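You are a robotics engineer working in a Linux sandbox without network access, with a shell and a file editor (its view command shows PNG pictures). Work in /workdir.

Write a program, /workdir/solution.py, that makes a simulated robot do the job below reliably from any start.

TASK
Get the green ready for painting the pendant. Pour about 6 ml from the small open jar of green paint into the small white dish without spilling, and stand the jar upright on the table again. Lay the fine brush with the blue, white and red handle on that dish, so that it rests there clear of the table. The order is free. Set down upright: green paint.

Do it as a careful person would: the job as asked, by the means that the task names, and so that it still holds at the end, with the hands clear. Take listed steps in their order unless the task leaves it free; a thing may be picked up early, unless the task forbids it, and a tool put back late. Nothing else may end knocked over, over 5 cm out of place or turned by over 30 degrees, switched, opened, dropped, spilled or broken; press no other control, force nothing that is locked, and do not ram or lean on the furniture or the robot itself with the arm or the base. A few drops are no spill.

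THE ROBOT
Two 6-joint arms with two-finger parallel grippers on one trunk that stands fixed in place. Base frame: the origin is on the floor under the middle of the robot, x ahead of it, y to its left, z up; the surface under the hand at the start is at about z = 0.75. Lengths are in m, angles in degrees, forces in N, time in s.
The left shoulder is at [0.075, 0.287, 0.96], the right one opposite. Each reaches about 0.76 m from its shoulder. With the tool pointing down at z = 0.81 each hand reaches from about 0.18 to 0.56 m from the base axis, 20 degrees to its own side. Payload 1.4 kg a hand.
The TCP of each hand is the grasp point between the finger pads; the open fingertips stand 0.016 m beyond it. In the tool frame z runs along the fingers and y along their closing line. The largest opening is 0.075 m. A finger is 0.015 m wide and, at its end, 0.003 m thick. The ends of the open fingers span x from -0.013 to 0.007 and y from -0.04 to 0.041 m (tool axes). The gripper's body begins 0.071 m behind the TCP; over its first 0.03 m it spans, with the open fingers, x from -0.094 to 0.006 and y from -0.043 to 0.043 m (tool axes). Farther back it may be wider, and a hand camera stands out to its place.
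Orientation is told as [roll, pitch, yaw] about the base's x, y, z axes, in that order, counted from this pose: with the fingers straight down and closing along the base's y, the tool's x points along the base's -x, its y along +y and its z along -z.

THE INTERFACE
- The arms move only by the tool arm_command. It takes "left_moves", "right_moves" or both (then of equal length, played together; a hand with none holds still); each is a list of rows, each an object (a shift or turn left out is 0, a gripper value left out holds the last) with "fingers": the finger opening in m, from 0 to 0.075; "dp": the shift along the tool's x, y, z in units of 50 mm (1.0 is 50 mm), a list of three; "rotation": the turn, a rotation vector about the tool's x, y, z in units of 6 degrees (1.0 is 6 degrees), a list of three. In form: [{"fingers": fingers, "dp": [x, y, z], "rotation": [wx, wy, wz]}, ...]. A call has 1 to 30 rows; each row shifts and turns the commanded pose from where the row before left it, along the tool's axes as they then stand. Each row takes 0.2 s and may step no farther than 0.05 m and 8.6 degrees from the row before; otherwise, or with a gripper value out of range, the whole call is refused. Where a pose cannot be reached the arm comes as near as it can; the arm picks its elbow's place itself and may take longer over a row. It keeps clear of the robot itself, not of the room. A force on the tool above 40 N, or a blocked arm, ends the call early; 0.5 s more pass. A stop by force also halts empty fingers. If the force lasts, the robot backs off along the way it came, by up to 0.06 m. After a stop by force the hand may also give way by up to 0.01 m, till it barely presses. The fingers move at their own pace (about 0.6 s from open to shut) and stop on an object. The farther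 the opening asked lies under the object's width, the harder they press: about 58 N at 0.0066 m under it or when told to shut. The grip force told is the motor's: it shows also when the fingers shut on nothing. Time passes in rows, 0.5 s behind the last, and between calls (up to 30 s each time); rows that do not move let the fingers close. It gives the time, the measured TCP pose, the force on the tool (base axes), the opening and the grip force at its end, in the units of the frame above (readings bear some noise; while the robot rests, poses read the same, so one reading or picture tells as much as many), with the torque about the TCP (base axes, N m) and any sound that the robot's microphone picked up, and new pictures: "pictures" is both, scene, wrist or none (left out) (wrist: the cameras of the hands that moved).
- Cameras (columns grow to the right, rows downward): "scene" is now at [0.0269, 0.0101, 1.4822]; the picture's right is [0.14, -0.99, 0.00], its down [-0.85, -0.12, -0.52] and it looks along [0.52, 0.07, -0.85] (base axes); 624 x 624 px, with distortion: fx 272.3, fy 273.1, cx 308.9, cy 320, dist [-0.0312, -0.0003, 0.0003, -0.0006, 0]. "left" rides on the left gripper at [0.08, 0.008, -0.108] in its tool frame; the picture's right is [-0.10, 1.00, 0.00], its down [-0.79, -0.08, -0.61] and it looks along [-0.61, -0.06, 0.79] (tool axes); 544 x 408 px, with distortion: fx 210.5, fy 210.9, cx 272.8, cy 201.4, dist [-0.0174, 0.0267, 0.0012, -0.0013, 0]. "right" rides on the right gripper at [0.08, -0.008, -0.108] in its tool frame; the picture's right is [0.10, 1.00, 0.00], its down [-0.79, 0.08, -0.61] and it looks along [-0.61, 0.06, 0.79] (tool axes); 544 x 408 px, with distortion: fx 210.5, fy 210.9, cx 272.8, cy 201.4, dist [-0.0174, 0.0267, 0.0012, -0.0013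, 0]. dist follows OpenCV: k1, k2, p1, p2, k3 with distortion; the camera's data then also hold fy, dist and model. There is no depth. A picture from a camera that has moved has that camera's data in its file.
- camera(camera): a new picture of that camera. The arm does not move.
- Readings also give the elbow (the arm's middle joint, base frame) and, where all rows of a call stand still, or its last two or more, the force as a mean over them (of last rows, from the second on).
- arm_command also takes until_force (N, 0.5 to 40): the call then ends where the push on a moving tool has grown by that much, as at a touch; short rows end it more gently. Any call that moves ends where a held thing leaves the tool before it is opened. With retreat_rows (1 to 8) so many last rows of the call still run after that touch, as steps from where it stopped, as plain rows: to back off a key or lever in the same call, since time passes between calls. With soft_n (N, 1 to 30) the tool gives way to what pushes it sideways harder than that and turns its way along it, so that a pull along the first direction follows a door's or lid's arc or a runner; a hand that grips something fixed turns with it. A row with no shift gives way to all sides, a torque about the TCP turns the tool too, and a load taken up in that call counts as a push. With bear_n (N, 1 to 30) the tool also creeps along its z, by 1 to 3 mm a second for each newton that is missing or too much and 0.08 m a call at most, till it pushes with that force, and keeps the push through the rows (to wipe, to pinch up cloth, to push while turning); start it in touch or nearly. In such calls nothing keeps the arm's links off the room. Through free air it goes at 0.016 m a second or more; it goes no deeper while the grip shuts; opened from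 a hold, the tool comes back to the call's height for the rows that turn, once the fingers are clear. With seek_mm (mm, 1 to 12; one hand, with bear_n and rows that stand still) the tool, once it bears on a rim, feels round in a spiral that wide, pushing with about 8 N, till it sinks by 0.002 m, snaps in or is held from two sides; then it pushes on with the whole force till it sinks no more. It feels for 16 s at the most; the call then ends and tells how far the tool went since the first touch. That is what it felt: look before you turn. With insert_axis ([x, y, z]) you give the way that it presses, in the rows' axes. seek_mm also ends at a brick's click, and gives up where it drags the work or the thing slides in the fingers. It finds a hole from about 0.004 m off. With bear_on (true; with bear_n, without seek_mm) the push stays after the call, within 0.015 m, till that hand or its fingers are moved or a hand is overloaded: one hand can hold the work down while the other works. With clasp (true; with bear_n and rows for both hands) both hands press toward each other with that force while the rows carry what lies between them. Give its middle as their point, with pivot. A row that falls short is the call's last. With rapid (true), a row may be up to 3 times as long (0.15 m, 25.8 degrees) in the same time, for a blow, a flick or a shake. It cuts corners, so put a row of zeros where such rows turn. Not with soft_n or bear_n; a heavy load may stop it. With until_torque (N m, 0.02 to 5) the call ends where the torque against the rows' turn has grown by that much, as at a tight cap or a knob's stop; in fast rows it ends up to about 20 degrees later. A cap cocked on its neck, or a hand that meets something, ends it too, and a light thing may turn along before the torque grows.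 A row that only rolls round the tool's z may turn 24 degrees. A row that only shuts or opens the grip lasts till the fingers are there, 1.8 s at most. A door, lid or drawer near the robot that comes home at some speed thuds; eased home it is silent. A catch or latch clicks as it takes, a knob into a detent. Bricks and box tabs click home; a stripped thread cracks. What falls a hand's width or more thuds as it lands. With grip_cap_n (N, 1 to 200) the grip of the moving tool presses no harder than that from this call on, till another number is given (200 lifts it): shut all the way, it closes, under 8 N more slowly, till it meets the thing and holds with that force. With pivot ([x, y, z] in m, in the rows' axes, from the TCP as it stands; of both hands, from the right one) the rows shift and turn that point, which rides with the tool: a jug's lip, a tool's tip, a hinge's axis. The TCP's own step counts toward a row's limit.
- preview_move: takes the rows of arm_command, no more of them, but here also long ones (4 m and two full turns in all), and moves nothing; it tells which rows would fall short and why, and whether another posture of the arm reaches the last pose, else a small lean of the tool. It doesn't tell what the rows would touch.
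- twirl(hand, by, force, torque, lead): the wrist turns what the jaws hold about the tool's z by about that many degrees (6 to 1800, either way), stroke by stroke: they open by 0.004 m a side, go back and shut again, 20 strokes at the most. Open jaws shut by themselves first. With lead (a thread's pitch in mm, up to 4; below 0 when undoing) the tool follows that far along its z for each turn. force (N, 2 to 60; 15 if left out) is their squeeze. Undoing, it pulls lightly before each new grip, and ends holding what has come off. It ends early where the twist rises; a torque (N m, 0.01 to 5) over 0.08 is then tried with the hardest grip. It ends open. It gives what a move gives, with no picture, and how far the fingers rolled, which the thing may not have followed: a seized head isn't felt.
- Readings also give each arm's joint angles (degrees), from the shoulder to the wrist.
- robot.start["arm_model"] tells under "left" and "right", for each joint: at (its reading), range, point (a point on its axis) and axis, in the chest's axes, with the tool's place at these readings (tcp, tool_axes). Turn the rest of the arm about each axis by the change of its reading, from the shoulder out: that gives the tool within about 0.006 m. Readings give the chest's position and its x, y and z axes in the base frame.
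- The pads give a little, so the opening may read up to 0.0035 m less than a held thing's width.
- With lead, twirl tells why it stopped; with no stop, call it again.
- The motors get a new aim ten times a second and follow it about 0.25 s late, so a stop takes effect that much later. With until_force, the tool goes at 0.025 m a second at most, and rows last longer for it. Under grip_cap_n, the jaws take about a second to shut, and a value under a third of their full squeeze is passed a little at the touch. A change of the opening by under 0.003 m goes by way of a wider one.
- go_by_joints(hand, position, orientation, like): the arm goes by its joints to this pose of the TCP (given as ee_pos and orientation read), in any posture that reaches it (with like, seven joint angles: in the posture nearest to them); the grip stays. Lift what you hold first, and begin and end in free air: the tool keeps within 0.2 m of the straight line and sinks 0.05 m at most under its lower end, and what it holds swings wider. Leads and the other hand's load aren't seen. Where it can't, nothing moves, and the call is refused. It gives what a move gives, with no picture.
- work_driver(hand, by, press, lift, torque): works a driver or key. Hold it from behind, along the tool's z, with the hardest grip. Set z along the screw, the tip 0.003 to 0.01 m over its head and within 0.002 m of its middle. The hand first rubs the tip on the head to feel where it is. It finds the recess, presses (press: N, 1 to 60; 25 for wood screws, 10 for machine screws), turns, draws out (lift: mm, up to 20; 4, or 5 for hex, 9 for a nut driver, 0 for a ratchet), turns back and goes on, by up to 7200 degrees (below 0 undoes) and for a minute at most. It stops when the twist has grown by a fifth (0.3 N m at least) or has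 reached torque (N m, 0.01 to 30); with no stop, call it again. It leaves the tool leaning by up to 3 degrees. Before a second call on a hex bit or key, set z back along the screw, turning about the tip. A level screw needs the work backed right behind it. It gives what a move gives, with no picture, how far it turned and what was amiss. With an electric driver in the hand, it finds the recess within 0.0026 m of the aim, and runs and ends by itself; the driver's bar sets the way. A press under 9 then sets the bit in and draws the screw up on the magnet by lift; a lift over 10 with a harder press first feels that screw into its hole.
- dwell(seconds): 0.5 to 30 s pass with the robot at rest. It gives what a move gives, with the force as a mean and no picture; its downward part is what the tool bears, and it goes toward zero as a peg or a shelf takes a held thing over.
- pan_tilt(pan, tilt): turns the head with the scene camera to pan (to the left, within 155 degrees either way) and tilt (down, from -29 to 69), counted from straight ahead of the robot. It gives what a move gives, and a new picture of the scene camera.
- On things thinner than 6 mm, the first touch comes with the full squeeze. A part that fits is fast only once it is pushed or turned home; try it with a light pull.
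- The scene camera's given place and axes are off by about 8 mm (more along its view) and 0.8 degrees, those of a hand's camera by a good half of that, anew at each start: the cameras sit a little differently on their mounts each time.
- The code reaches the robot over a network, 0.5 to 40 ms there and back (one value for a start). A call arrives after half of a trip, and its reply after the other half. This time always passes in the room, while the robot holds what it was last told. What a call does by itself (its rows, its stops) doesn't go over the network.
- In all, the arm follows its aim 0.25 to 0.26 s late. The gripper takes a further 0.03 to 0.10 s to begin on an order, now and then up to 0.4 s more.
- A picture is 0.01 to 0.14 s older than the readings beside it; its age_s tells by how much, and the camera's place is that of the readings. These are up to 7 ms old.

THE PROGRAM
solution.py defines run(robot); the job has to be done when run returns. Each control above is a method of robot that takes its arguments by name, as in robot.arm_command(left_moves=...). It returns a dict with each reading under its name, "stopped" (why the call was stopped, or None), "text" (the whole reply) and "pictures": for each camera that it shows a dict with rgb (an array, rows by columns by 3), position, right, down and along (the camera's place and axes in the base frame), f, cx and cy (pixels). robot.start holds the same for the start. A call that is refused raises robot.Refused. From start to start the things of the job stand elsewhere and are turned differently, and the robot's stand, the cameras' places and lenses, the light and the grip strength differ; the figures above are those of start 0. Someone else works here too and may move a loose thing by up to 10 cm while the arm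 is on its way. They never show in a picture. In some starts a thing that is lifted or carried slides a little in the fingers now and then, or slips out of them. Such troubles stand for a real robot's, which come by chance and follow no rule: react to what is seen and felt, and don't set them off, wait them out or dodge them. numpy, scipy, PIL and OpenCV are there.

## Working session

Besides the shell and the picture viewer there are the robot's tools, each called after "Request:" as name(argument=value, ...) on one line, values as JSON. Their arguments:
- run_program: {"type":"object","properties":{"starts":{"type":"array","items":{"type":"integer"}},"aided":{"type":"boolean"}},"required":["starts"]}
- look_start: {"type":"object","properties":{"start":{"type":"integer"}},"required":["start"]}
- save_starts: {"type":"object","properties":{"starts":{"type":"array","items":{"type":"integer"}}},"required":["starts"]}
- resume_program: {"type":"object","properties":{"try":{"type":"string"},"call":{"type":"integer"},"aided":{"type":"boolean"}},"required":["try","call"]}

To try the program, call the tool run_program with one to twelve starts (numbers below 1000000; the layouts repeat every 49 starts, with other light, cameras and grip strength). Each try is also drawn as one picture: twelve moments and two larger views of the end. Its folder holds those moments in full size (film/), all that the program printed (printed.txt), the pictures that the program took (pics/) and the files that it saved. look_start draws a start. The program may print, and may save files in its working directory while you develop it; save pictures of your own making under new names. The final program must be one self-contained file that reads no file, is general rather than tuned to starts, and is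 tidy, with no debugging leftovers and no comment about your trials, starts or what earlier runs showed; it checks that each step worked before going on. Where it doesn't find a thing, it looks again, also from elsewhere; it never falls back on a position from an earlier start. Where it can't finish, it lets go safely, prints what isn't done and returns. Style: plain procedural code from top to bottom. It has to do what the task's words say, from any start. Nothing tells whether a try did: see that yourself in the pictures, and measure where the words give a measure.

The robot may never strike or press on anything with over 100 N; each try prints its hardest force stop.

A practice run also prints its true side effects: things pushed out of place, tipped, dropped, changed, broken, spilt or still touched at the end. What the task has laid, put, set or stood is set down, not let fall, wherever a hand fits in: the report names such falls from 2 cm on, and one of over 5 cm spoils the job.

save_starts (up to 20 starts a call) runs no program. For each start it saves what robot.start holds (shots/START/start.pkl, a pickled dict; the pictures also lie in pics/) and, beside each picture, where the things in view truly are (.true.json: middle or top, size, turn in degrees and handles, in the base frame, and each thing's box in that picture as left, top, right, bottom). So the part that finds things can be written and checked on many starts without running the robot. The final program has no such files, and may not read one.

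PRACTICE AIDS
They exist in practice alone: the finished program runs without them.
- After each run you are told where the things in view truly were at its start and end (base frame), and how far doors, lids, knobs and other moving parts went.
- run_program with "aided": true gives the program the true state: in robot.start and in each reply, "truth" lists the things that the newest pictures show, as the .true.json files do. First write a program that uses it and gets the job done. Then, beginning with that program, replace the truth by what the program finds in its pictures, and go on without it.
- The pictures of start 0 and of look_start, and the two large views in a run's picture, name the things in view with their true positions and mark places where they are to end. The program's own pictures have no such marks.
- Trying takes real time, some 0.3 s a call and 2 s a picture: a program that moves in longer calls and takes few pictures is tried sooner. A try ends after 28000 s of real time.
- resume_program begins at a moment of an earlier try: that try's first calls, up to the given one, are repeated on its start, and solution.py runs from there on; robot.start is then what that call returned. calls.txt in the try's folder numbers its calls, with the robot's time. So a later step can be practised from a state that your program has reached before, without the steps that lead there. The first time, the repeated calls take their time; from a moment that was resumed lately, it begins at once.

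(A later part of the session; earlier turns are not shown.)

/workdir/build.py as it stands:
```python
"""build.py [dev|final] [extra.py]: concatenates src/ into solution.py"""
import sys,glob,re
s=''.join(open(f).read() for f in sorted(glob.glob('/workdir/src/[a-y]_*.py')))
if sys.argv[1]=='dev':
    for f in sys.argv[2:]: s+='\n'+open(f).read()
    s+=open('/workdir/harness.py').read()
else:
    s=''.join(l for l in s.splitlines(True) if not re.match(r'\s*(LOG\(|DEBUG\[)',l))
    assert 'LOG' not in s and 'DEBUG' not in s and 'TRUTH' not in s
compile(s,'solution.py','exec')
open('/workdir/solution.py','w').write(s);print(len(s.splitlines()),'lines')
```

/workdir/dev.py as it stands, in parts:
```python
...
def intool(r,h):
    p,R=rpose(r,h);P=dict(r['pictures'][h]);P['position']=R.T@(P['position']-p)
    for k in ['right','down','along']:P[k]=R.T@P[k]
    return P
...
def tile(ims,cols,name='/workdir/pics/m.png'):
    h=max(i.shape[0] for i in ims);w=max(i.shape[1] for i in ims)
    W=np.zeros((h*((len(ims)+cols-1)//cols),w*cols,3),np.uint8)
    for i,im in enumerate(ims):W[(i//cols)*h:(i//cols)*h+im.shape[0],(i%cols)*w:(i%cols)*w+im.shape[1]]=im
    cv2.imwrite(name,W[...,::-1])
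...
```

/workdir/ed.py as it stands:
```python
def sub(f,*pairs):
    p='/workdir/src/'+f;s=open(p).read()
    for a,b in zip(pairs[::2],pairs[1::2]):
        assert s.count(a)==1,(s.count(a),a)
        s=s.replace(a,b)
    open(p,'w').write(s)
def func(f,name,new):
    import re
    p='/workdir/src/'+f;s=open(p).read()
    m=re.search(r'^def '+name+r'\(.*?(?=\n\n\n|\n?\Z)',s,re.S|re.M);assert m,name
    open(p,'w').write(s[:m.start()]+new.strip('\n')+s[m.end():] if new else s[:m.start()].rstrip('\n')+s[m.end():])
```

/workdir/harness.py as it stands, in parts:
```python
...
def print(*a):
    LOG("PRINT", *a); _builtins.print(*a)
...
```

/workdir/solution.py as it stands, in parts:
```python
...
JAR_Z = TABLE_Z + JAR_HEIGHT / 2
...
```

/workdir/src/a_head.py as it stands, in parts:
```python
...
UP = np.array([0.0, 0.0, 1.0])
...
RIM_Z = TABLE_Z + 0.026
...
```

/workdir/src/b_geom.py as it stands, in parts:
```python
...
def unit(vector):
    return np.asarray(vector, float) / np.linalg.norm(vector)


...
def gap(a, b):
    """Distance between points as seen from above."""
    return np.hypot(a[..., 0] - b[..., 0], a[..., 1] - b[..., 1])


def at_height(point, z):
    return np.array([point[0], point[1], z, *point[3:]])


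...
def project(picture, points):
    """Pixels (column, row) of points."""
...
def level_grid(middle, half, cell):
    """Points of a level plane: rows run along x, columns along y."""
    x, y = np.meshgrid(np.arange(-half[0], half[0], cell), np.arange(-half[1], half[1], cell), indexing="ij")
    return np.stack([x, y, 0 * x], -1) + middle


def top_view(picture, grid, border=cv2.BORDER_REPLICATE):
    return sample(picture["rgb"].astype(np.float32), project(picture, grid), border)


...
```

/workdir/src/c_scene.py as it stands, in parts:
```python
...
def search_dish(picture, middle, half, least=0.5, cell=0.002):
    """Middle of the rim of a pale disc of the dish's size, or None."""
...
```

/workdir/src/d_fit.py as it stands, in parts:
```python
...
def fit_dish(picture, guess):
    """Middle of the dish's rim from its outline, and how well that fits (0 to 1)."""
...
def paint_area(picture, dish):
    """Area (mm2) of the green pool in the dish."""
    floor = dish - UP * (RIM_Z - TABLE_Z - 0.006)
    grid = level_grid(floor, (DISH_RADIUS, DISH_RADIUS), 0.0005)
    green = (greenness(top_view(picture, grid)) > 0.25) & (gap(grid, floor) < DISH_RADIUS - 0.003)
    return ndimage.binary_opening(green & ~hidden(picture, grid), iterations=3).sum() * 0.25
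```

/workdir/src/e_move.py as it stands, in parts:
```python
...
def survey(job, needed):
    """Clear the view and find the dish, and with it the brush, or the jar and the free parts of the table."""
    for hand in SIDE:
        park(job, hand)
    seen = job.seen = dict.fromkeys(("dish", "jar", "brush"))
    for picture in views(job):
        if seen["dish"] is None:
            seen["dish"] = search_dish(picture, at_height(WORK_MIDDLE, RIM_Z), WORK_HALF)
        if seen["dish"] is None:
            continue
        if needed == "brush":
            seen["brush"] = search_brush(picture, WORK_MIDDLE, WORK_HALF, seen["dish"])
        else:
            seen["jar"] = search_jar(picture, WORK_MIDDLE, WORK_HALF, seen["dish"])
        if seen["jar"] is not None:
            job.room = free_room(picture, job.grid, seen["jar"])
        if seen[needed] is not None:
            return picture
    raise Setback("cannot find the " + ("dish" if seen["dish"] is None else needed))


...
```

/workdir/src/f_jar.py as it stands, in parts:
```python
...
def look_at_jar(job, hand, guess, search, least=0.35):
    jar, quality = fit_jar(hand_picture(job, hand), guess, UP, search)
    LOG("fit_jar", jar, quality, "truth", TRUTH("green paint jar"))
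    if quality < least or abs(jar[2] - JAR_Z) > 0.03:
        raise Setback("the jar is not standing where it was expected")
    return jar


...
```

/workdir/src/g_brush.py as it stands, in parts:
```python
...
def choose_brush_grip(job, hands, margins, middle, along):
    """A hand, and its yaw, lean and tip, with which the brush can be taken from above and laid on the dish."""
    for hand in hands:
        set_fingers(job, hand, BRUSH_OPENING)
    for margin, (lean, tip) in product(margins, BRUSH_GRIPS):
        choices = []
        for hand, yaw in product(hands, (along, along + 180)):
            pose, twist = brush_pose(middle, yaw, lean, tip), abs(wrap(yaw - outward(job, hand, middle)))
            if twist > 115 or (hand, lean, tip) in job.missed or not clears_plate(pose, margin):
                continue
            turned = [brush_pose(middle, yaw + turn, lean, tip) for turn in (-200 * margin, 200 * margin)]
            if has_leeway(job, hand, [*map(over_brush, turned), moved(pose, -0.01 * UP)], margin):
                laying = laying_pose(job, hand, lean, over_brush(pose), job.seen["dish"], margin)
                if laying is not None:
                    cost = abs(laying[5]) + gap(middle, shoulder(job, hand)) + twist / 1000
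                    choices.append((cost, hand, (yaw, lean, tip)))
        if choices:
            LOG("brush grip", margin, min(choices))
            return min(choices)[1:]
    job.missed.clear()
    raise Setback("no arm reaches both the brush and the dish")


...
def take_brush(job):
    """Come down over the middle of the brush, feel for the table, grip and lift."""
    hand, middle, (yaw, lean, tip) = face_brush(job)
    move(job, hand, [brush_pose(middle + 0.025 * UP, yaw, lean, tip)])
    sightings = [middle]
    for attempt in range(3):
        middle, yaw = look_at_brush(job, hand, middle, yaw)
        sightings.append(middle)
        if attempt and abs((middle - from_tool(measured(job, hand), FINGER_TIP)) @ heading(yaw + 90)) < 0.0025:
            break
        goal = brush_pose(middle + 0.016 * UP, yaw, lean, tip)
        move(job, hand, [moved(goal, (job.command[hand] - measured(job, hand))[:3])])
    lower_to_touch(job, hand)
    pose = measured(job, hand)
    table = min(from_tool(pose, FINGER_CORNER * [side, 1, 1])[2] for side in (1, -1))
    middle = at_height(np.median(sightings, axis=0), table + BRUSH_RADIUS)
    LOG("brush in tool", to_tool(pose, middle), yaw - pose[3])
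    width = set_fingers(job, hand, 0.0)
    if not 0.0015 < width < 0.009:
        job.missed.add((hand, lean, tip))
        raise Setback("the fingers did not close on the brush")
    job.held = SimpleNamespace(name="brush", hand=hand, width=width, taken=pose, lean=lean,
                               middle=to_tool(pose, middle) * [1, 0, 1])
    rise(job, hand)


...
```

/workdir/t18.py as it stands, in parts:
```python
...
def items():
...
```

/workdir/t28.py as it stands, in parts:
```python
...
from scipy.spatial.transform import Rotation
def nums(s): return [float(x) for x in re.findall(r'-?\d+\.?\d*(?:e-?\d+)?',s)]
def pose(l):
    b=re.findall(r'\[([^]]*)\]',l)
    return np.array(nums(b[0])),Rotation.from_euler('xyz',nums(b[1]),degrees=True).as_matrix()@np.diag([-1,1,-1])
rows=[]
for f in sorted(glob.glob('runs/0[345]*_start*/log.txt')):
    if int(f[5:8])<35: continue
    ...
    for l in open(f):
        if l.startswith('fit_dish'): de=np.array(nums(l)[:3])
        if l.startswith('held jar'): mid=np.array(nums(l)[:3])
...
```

```bash
cd /workdir; cat > t30.py <<'E'
from dev import *
dz=[];q=[];bs=[];laid=[];first=[];hq=[];jq=[];stand=[]
for f in sorted(glob.glob('runs/0[345]*_start*/log.txt')):
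    n=f[5:-8].replace('_start','_');prev=None;kind=None
    for l in open(f):
        if 'picture scene' in l: kind='head'
        if re.match(r'\s+#\d+ t=\S+ [lr]P',l): kind='hand'
        m=re.search(r'\[(.*?)\] ?(\S*)',l)
        if l.startswith('fit_dish'): k=np.array(m[1].split(),float);dz.append((round((k[2]-RIM_Z)*1000),float(m[2]),n));q.append((float(m[2]),n))
        if l.startswith('fit_jar'): jq.append((float(m[2]),n))
        if l.startswith('STAND'): stand.append((round(float(l.split()[-1])*1000,1),n)) if ' dz ' in l else 0
        if l.startswith('LAID'): k=np.array(m[1].split(),float);laid.append((round(np.hypot(*k[:2])*1000),n))
        if l.startswith('search_brush') and m:
            k=np.array(m[1].split(),float);s=float(l.split()[1])
            if kind=='head': prev=k; bs.append((s,n))
            elif prev is not None: first.append((round(gap(k,prev)*1000),s,n));prev=None
for name,a in (('dish dz',dz),('dish q',q),('jar q',jq),('head brush',bs),('laid',laid),('first brush',first),('stand',stand)):
    a.sort();print(name,len(a),'\n  ',a[:9],'\n  ',a[-7:])
print([b for b in bs if 0.04<b[0]<0.2])
E
python t30.py
```

```text
dish dz 356 
   [(-15, 0.7434, '037_52'), (-15, 0.867, '037_52'), (-15, 0.868, '036_52'), (-14, 0.718, '036_52'), (-14, 0.7268, '039_150'), (-14, 0.8621, '039_150'), (-12, 0.8467, '038_101'), (-10, 0.6953, '039_129'), (-9, 0.6366, '038_101')] 
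   [(14, 0.8311, '032_14'), (15, 0.717, '037_70'), (15, 0.7754, '036_70'), (15, 0.7848, '039_119'), (15, 0.82, '036_70'), (15, 0.8243, '036_70'), (15, 0.8283, '039_119')]
dish q 356 
   [(0.4877, '036_70'), (0.4941, '046_168'), (0.5326, '036_56'), (0.5464, '035_60'), (0.5613, '041_48'), (0.5672, '032_18'), (0.5686, '046_84'), (0.5693, '044_88'), (0.5706, '036_56')] 
   [(0.8995, '044_125'), (0.9006, '036_66'), (0.902, '050_66'), (0.9209, '046_78'), (0.9233, '039_107'), (0.9264, '046_78'), (0.9265, '039_107')]
jar q 612 
   [(-0.2399, '036_76'), (-0.03226, '037_76'), (0.2818, '036_76'), (0.2822, '036_76'), (0.2831, '036_76'), (0.2849, '036_76'), (0.2895, '036_76'), (0.2907, '036_76'), (0.2961, '036_76')] 
   [(0.8744, '050_71'), (0.8854, '034_34'), (0.8858, '033_34'), (0.8906, '037_70'), (0.891, '035_71'), (0.892, '035_71'), (0.8957, '032_22')]
head brush 257 
   [(0.01635, '048_238'), (0.01687, '048_238'), (0.01689, '048_238'), (0.01745, '048_238'), (0.01763, '048_238'), (0.01765, '048_238'), (0.01792, '048_238'), (0.02486, '044_42'), (0.02508, '044_42')] 
   [(0.6158, '050_71'), (0.6419, '050_238'), (0.6459, '050_66'), (0.6743, '036_57'), (0.7027, '032_11'), (0.7201, '036_66'), (0.8414, '049_160')]
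laid 83 
   [(1, '036_53'), (1, '050_56'), (2, '033_35'), (2, '036_86'), (2, '039_98'), (2, '044_146'), (2, '046_105'), (3, '033_26'), (3, '037_70')] 
   [(12, '046_49'), (13, '044_91'), (13, '049_287'), (13, '050_140'), (15, '044_125'), (16, '038_101'), (22, '041_42')]
first brush 134 
   [(1, 0.8757, '046_95'), (3, 0.8377, '030_32'), (3, 0.8388, '039_98'), (4, 0.5396, '044_91'), (4, 0.8425, '039_100'), (4, 0.858, '049_162'), (5, 0.6162, '050_238'), (5, 0.6229, '049_238'), (5, 0.9018, '035_71')] 
   [(587, 0.02603, '044_42'), (588, 0.02519, '044_42'), (588, 0.02558, '044_42'), (589, 0.02528, '044_42'), (591, 0.02551, '044_42'), (592, 0.02604, '044_42'), (595, 0.02576, '044_42')]
stand 74 
   [(-6.8, '039_104'), (-4.4, '039_98'), (-3.0, '037_70'), (-2.8, '039_114'), (-2.5, '039_106'), (-2.5, '039_150'), (-2.1, '039_128'), (-2.0, '044_125'), (-2.0, '046_168')] 
   [(6.1, '044_42'), (7.4, '044_42'), (9.9, '038_76'), (10.4, '038_101'), (12.6, '044_91'), (13.9, '044_91'), (14.2, '044_91')]
[(0.05298, '046_105'), (0.06451, '046_105'), (0.06778, '050_56'), (0.06851, '032_18'), (0.07728, '036_56'), (0.08435, '050_56'), (0.08886, '032_18'), (0.09073, '049_162'), (0.09157, '032_18'), (0.09248, '049_162'), (0.09606, '049_91'), (0.09654, '044_91'), (0.1014, '033_34'), (0.114, '036_56'), (0.1205, '035_64'), (0.1229, '049_189'), (0.1286, '050_56'), (0.129, '035_64'), (0.1343, '032_10'), (0.1344, '039_98'), (0.1357, '049_162'), (0.1391, '032_14'), (0.1405, '046_95'), (0.1446, '032_13'), (0.1478, '030_24'), (0.1524, '032_15'), (0.1539, '039_150'), (0.1613, '039_128'), (0.1627, '039_129'), (0.1668, '048_238'), (0.1683, '049_238'), (0.1684, '046_65'), (0.1696, '033_34'), (0.1747, '050_238'), (0.1772, '036_50'), (0.1778, '033_36'), (0.1779, '038_101'), (0.1783, '049_162'), (0.184, '035_64'),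 (0.1869, '046_49'), (0.1952, '032_18'), (0.1999, '046_65')]
```

```bash
cd /workdir; cat > check.py <<'E'
"""check.py NNN: pool picture after the last pour + last hand picture for each start of an unaided run"""
from dev import *
def P(f):
    d={k:(np.array(v) if isinstance(v,list) else v) for k,v in json.load(open(f[:-4]+'.json')).items()}
    d['rgb']=cv2.imread(f)[...,::-1].copy();return d
def dish_in(W,least=.3):
    c=W['position']+W['along']*(RIM_Z-W['position'][2])/min(W['along'][2],-.5)
    d=search_dish(W,at_height(c,RIM_Z),(.16,.16),least)
    return None if d is None else fit_dish(W,d)
def crop(W,d,h,text):
    im=np.clip(top_view(W,level_grid(d,(h,h),h/100))[:200,:200],0,255).astype(np.uint8).copy()
    cv2.putText(im,text,(2,12),0,0.45,(255,255,0));return im
ims=[]
for r in sorted(glob.glob(f'runs/{sys.argv[1]}_start*')):
    fs=[f for f in sorted(glob.glob(r+'/pics/*.png')) if 'scene' not in f];best=None
    for f in fs:
        W=P(f)
        if W['along'][2]>-.6 or W['position'][2]>1.05: continue
        x=dish_in(W)
        if x and x[1]>.45:
            a=paint_area(W,x[0])
            c=project(W,x[0])
            if a>500 and c[1]<150 and best is None: best=(a,W,x[0],f)
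    n=r.split('start')[1]
    if best: ims.append(crop(best[1],best[2],.06,f'{n}: {best[0]:.0f} mm2'));print(n,best[0],best[3][-13:],end=' | ')
    else: ims.append(np.zeros((200,200,3),np.uint8));print(n,'no pool found')
    print('dwells',open(r+'/calls.txt').read().count('dwell'))
    W=P(fs[-1]);x=dish_in(W,.1);ims.append(crop(W,x[0],.11,n+' end') if x else cv2.resize(W['rgb'],(200,200)))
tile(ims,6)
E
python check.py 051
```

```text
210 1336.5 /150_left.png | dwells 2
211 1323.5 /075_left.png | dwells 2
212 1384.5 /094_left.png | dwells 2
213 1429.0 /098_left.png | dwells 2
214 1425.0 /098_left.png | dwells 2
215 1415.5 /159_left.png | dwells 2
216 1425.75 /087_left.png | dwells 2
217 1488.25 /189_left.png | dwells 2
218 1384.5 /081_left.png | dwells 2
219 1453.0 /152_left.png | dwells 2
220 1367.5 /091_left.png | dwells 2
336 1297.25 110_right.png | dwells 2
```

View /workdir/pics/m.png

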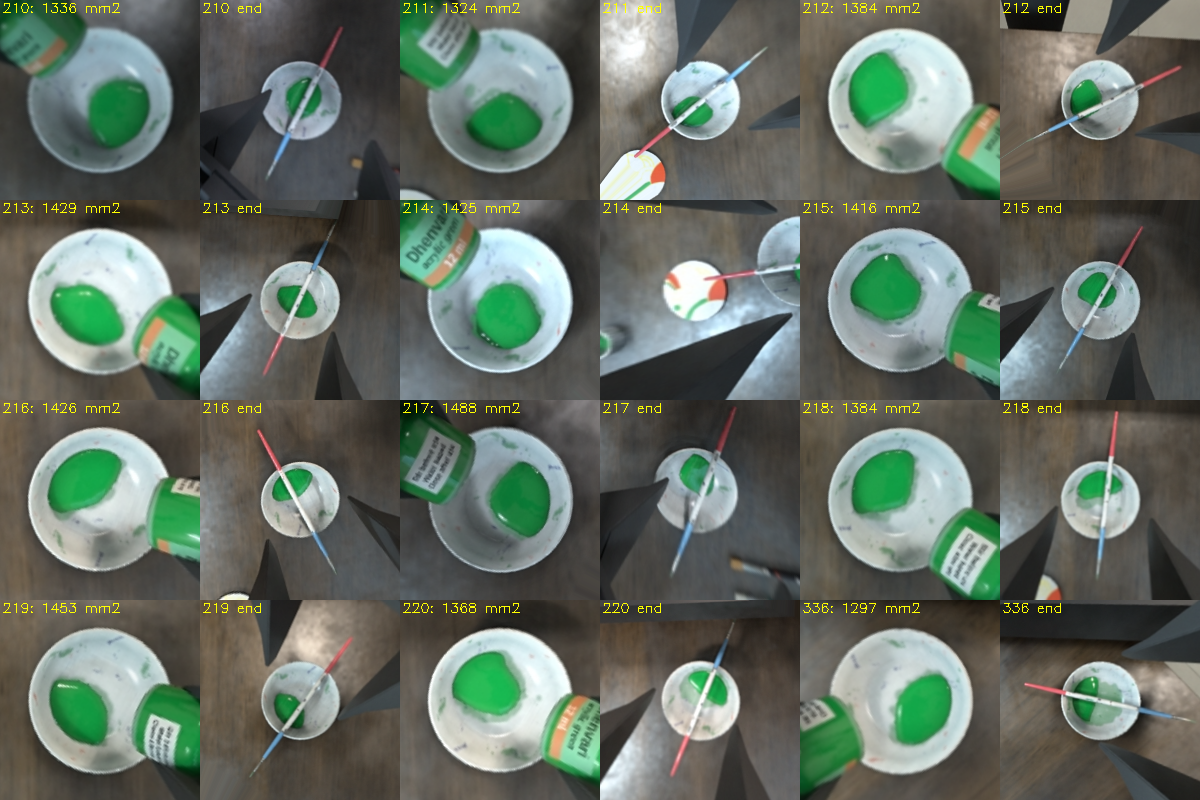

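```bash
cd /workdir; python - <<'E'
from dev import *
def P(f):
    d={k:(np.array(v) if isinstance(v,list) else v) for k,v in json.load(open(f[:-4]+'.json')).items()}
    d['rgb']=cv2.imread(f)[...,::-1].copy();return d
ims=[]
for r,d in (('051_start336',[0.225,-0.134,RIM_Z]),('050_start238',[0.225,-0.134,RIM_Z]),('051_start214',[0.47,0.128,RIM_Z])):
  fs=[f for f in sorted(glob.glob(f'runs/{r}/pics/*.png')) if 'scene' not in f]
  for f in fs[-3:]:
    W=P(f);im=np.clip(top_view(W,level_grid(np.array(d),(.09,.09),.0005)),0,255).astype(np.uint8).copy();cv2.putText(im,f[5:],(2,12),0,0.45,(255,255,0));ims.append(im)
tile(ims,3)
E
tail -22 runs/051_start336/calls.txt | tr '\n' ';'; grep -v "^      pv" runs/050_start238/log.txt | sed -n '/^fit_dish/h;//!H;$!d;x;p' | cut -c1-130 | head -22
```

```text
174 170.1 s preview_move;175 170.2 s preview_move;176 170.2 s preview_move;177 170.2 s preview_move;178 173.7 s arm_command;179 174.4 s arm_command;180 175.9 s arm_command;181 176.6 s arm_command;182 177.6 s arm_command;183 178.3 s arm_command;184 179.1 s arm_command;185 179.8 s arm_command;186 180.5 s arm_command;187 181.2 s arm_command;188 182.6 s arm_command;189 183.9 s arm_command;190 186.4 s arm_command;191 187.9 s arm_command;192 188.7 s arm_command;193 190.4 s arm_command;194 191.5 s arm_command;195 195.7 s arm_command;fit_dish [0.211 -0.1105 0.7725] 0.7371 [0.8009 0.3967] truth [[0.225 -0.134 0.763] -159 0]
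truth [[0.229 -0.133 0.803] 78 16]
   #188 t=178.4 r 2 [0.212 -0.108 0.8001] [-0.1 20 75.1] F [1.8 -0.5 3.1] w 0.0044 52
   #189 t=179.1 r 1 [0.2109 -0.1101 0.7973] [-0.1 20.6 75.1] F [0.9 -1.8 2.5] w 0.0044 52.4
   #190 t=179.8 r 1 [0.2105 -0.1111 0.7954] [0 20.9 75.2] F [0 -2.2 3.1] w 0.0044 52.5
   #191 t=180.5 r 1 [0.2104 -0.1111 0.7952] [0 20.9 75.2] F [1.3 -0.7 4.3] w 0.0044 52
   #192 t=181.2 r 1 [0.2106 -0.1116 0.7952] [-0.1 21.1 75.2] F [-0.9 -2.2 6.7] w 0.0044 52.1
   #193 t=181.9 r 1 [0.2104 -0.1115 0.7956] [0 21.1 75.2] F [0.9 -1 4] w 0.0044 52.7
brush over rim [-0.0019 -0.006 0.0084]
   #194 t=183.2 r 3 [0.2128 -0.1073 0.7901] [-0.6 19.4 75.1] F [0 -0.9 2.1] w 0.0123 0.1
   #195 t=184.5 r 3 [0.2125 -0.1066 0.7897] [-0.5 19.3 75.1] F [0 -0.7 2.3] w 0.0181 0
   #196 t=187.0 r 10 [0.213 -0.1022 0.8404] [0 20.5 75] F [-0.3 -1.7 -2.1] w 0.0181 0.1
   #197 t=188.6 r 3 [0.213 -0.1011 0.8423] [0.1 20.2 74.9] F [1.9 1.4 -1] w 0.0703 0
   #198 t=189.2 rP 1 [0.2129 -0.1011 0.8423] [0.1 20.2 74.9] F [2 2 -1.1] w 0.0703 0.2
search_brush 0.8237 [0.2135 -0.1107 0.775] 254.7
truth [[0.226 -0.137 0.778] 79 0]
LAID [0.0025 -0.0002 0.0025]
   #199 t=190.8 l 3 [0.3426 0.4414 1.018] [0 -49.9 0.2] F [-0.2 0 -1.1] w 0.0472 0
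   #200 t=191.9 r 3 [0.2129 -0.1011 0.8423] [0.1 20.2 74.9] F [1 0.9 -0.6] w 0.0703 0.1
   #201 t=196.0 r 18 [0.3386 -0.4428 1.022] [0.1 -49.4 0.7] F [0.3 0.2 0.9] w 0.0703 0
   #202 picture scene
search_dish 0.7829 [0.226 -0.138 0.776]
```

View /workdir/pics/m.png

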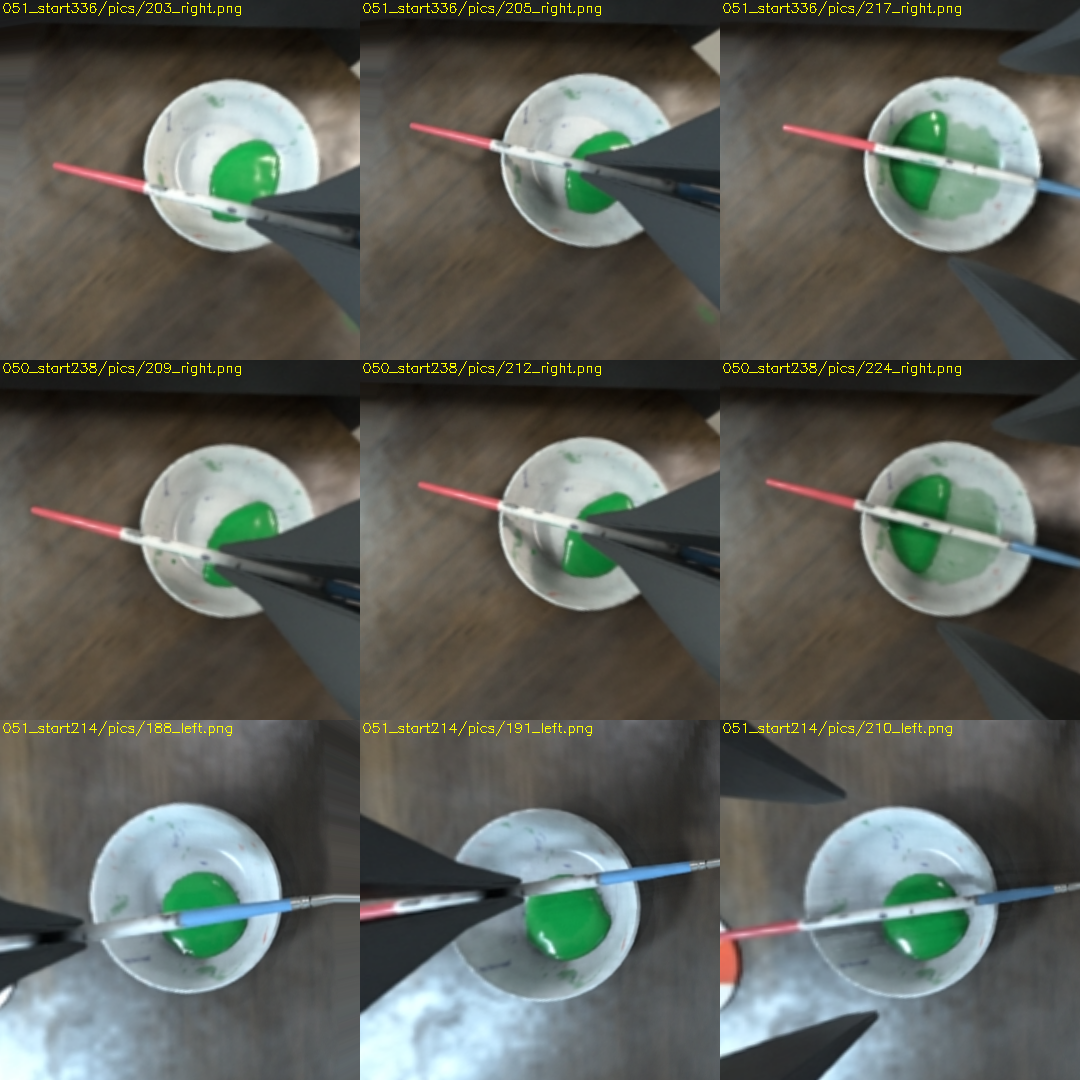

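```bash
cd /workdir; cat > t31.py <<'E'
from dev import *
def nums(s): return [float(x) for x in re.findall(r'-?\d+\.?\d*(?:e-?\d+)?',s)]
def pose(l):
    b=re.findall(r'\[([^]]*)\]',l)
    return np.array(nums(b[0])),Rotation.from_euler('xyz',nums(b[1]),degrees=True).as_matrix()@np.diag([-1,1,-1])
out=[]
for f in sorted(glob.glob('runs/0[345]*_start*/log.txt')):
    if int(f[5:8])<35: continue
    n=f[5:-8].replace('_start','_');ax=None;fd=None
    for l in open(f):
        if l.startswith('   #') and ' F ' in l: last=l
        if l.startswith('brush grip'): g=l.split('[')[-1].strip(']\n')
        if l.startswith('lay '): lay=l.strip()
        if l.startswith('brush in tool'):
            p,R=pose(last);a=unit(np.cross(R[:,1],UP));ax=R.T@a;z0=R[:,2]
        if l.startswith('fit_dish') and ax is not None:
            p,R=pose(last);fd=np.degrees(np.arcsin((R@ax)[2]));sl=np.array(nums(l)[4:6])@(R@ax)[:2]
        if l.startswith('brush over rim'):
            p,R=pose(last);out.append((round(nums(l)[2]*1000,1),n,g,lay,'slope at look %.1f at touch %.1f  rim %.1f'%(fd,np.degrees(np.arcsin((R@ax)[2])),sl)))
out.sort()
for o in out[:5]+out[-22:]: print(*o)
print(np.percentile([o[0] for o in out],[10,50,90]))
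E
python t31.py
```

```text
-13.6 035_60 312 12 0 lay left 0 0 0.025 slope at look -1.7 at touch 0.7  rim 1.7
-1.6 038_101 3 0 0 lay right -80 40 0.025 slope at look -0.4 at touch 0.3  rim 3.0
-0.6 035_71 72 0 0 lay right 30 0 0.025 slope at look -1.5 at touch -0.0  rim 0.3
-0.3 046_146 330 0 0 lay right -30 0 0.025 slope at look -1.5 at touch -0.3  rim -0.6
-0.1 041_48 333 0 0 lay right -30 0 0.025 slope at look -1.2 at touch 0.1  rim -0.1
2.3 039_107 318 0 0 lay right -80 20 0.025 slope at look -0.4 at touch -0.1  rim 0.0
2.4 041_42 48 -12 0 lay right 30 0 0.025 slope at look -0.6 at touch -0.8  rim 2.8
2.4 046_49 0 12 0 lay right -80 20 0.025 slope at look -1.3 at touch -1.0  rim -0.5
2.7 037_76 222 24 0 lay left -60 0 0.025 slope at look 0.1 at touch 0.2  rim 0.0
2.8 050_88 108 0 0 lay right 80 40 0.025 slope at look -0.7 at touch -0.5  rim -1.3
2.9 046_105 348 0 0 lay right -80 30 0.025 slope at look -0.7 at touch -0.7  rim -2.4
3.1 039_104 63 0 0 lay right 80 30 0.025 slope at look -1.5 at touch -0.5  rim 0.5
3.1 039_106 93 0 0 lay right -90 0 0.025 slope at look -0.3 at touch -0.7  rim -1.1
3.1 039_98 0 12 0 lay right -80 20 0.025 slope at look -1.1 at touch -1.2  rim -0.4
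3.1 044_155 93 0 0 lay right -80 10 0.025 slope at look -1.0 at touch -0.8  rim -0.5
3.2 039_129 63 -12 0 lay right 80 30 0.025 slope at look -0.8 at touch -0.2  rim -2.6
3.9 036_57 90 0 0 lay right -90 0 0.025 slope at look 0.8 at touch 0.2  rim -1.6
5.6 036_52 0 0 0 lay right -80 40 0.025 slope at look -0.9 at touch -0.5  rim 3.3
6.2 037_52 3 0 0 lay right -80 40 0.025 slope at look -0.3 at touch 0.0  rim 3.9
6.3 039_150 3 0 0 lay right -80 40 0.025 slope at look -0.2 at touch -0.2  rim 3.0
6.4 050_140 45 -12 0 lay right 0 0 0.025 slope at look -0.8 at touch -1.3  rim 3.8
6.8 049_91 48 -12 0 lay right 0 0 0.025 slope at look -0.7 at touch -1.1  rim 2.8
7.0 049_287 45 -12 0 lay right 0 0 0.025 slope at look -0.8 at touch -1.6  rim 3.0
7.9 049_160 78 0 0 lay right 80 30 0.025 slope at look -1.5 at touch -1.3  rim 2.8
7.9 049_189 48 -20 0 lay right 0 0 0.025 slope at look -0.2 at touch -1.3  rim 0.4
8.4 050_238 48 -20 0 lay right 30 0 0.025 slope at look 0.5 at touch -1.1  rim 0.6
9.1 049_238 48 -20 0 lay right 0 0 0.025 slope at look -0.5 at touch -1.2  rim 1.0
[0.  1.4 6.4]
```

```bash
cd /workdir; cat > e1.py <<'E'
from ed import *
sub('f_jar.py','abs(jar[2] - JAR_Z) > 0.03','abs(jar[2] - JAR_Z) > 0.05')
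E
python e1.py; python build.py final; cp solution.py old/final4.py
```

```text
1179 lines
```

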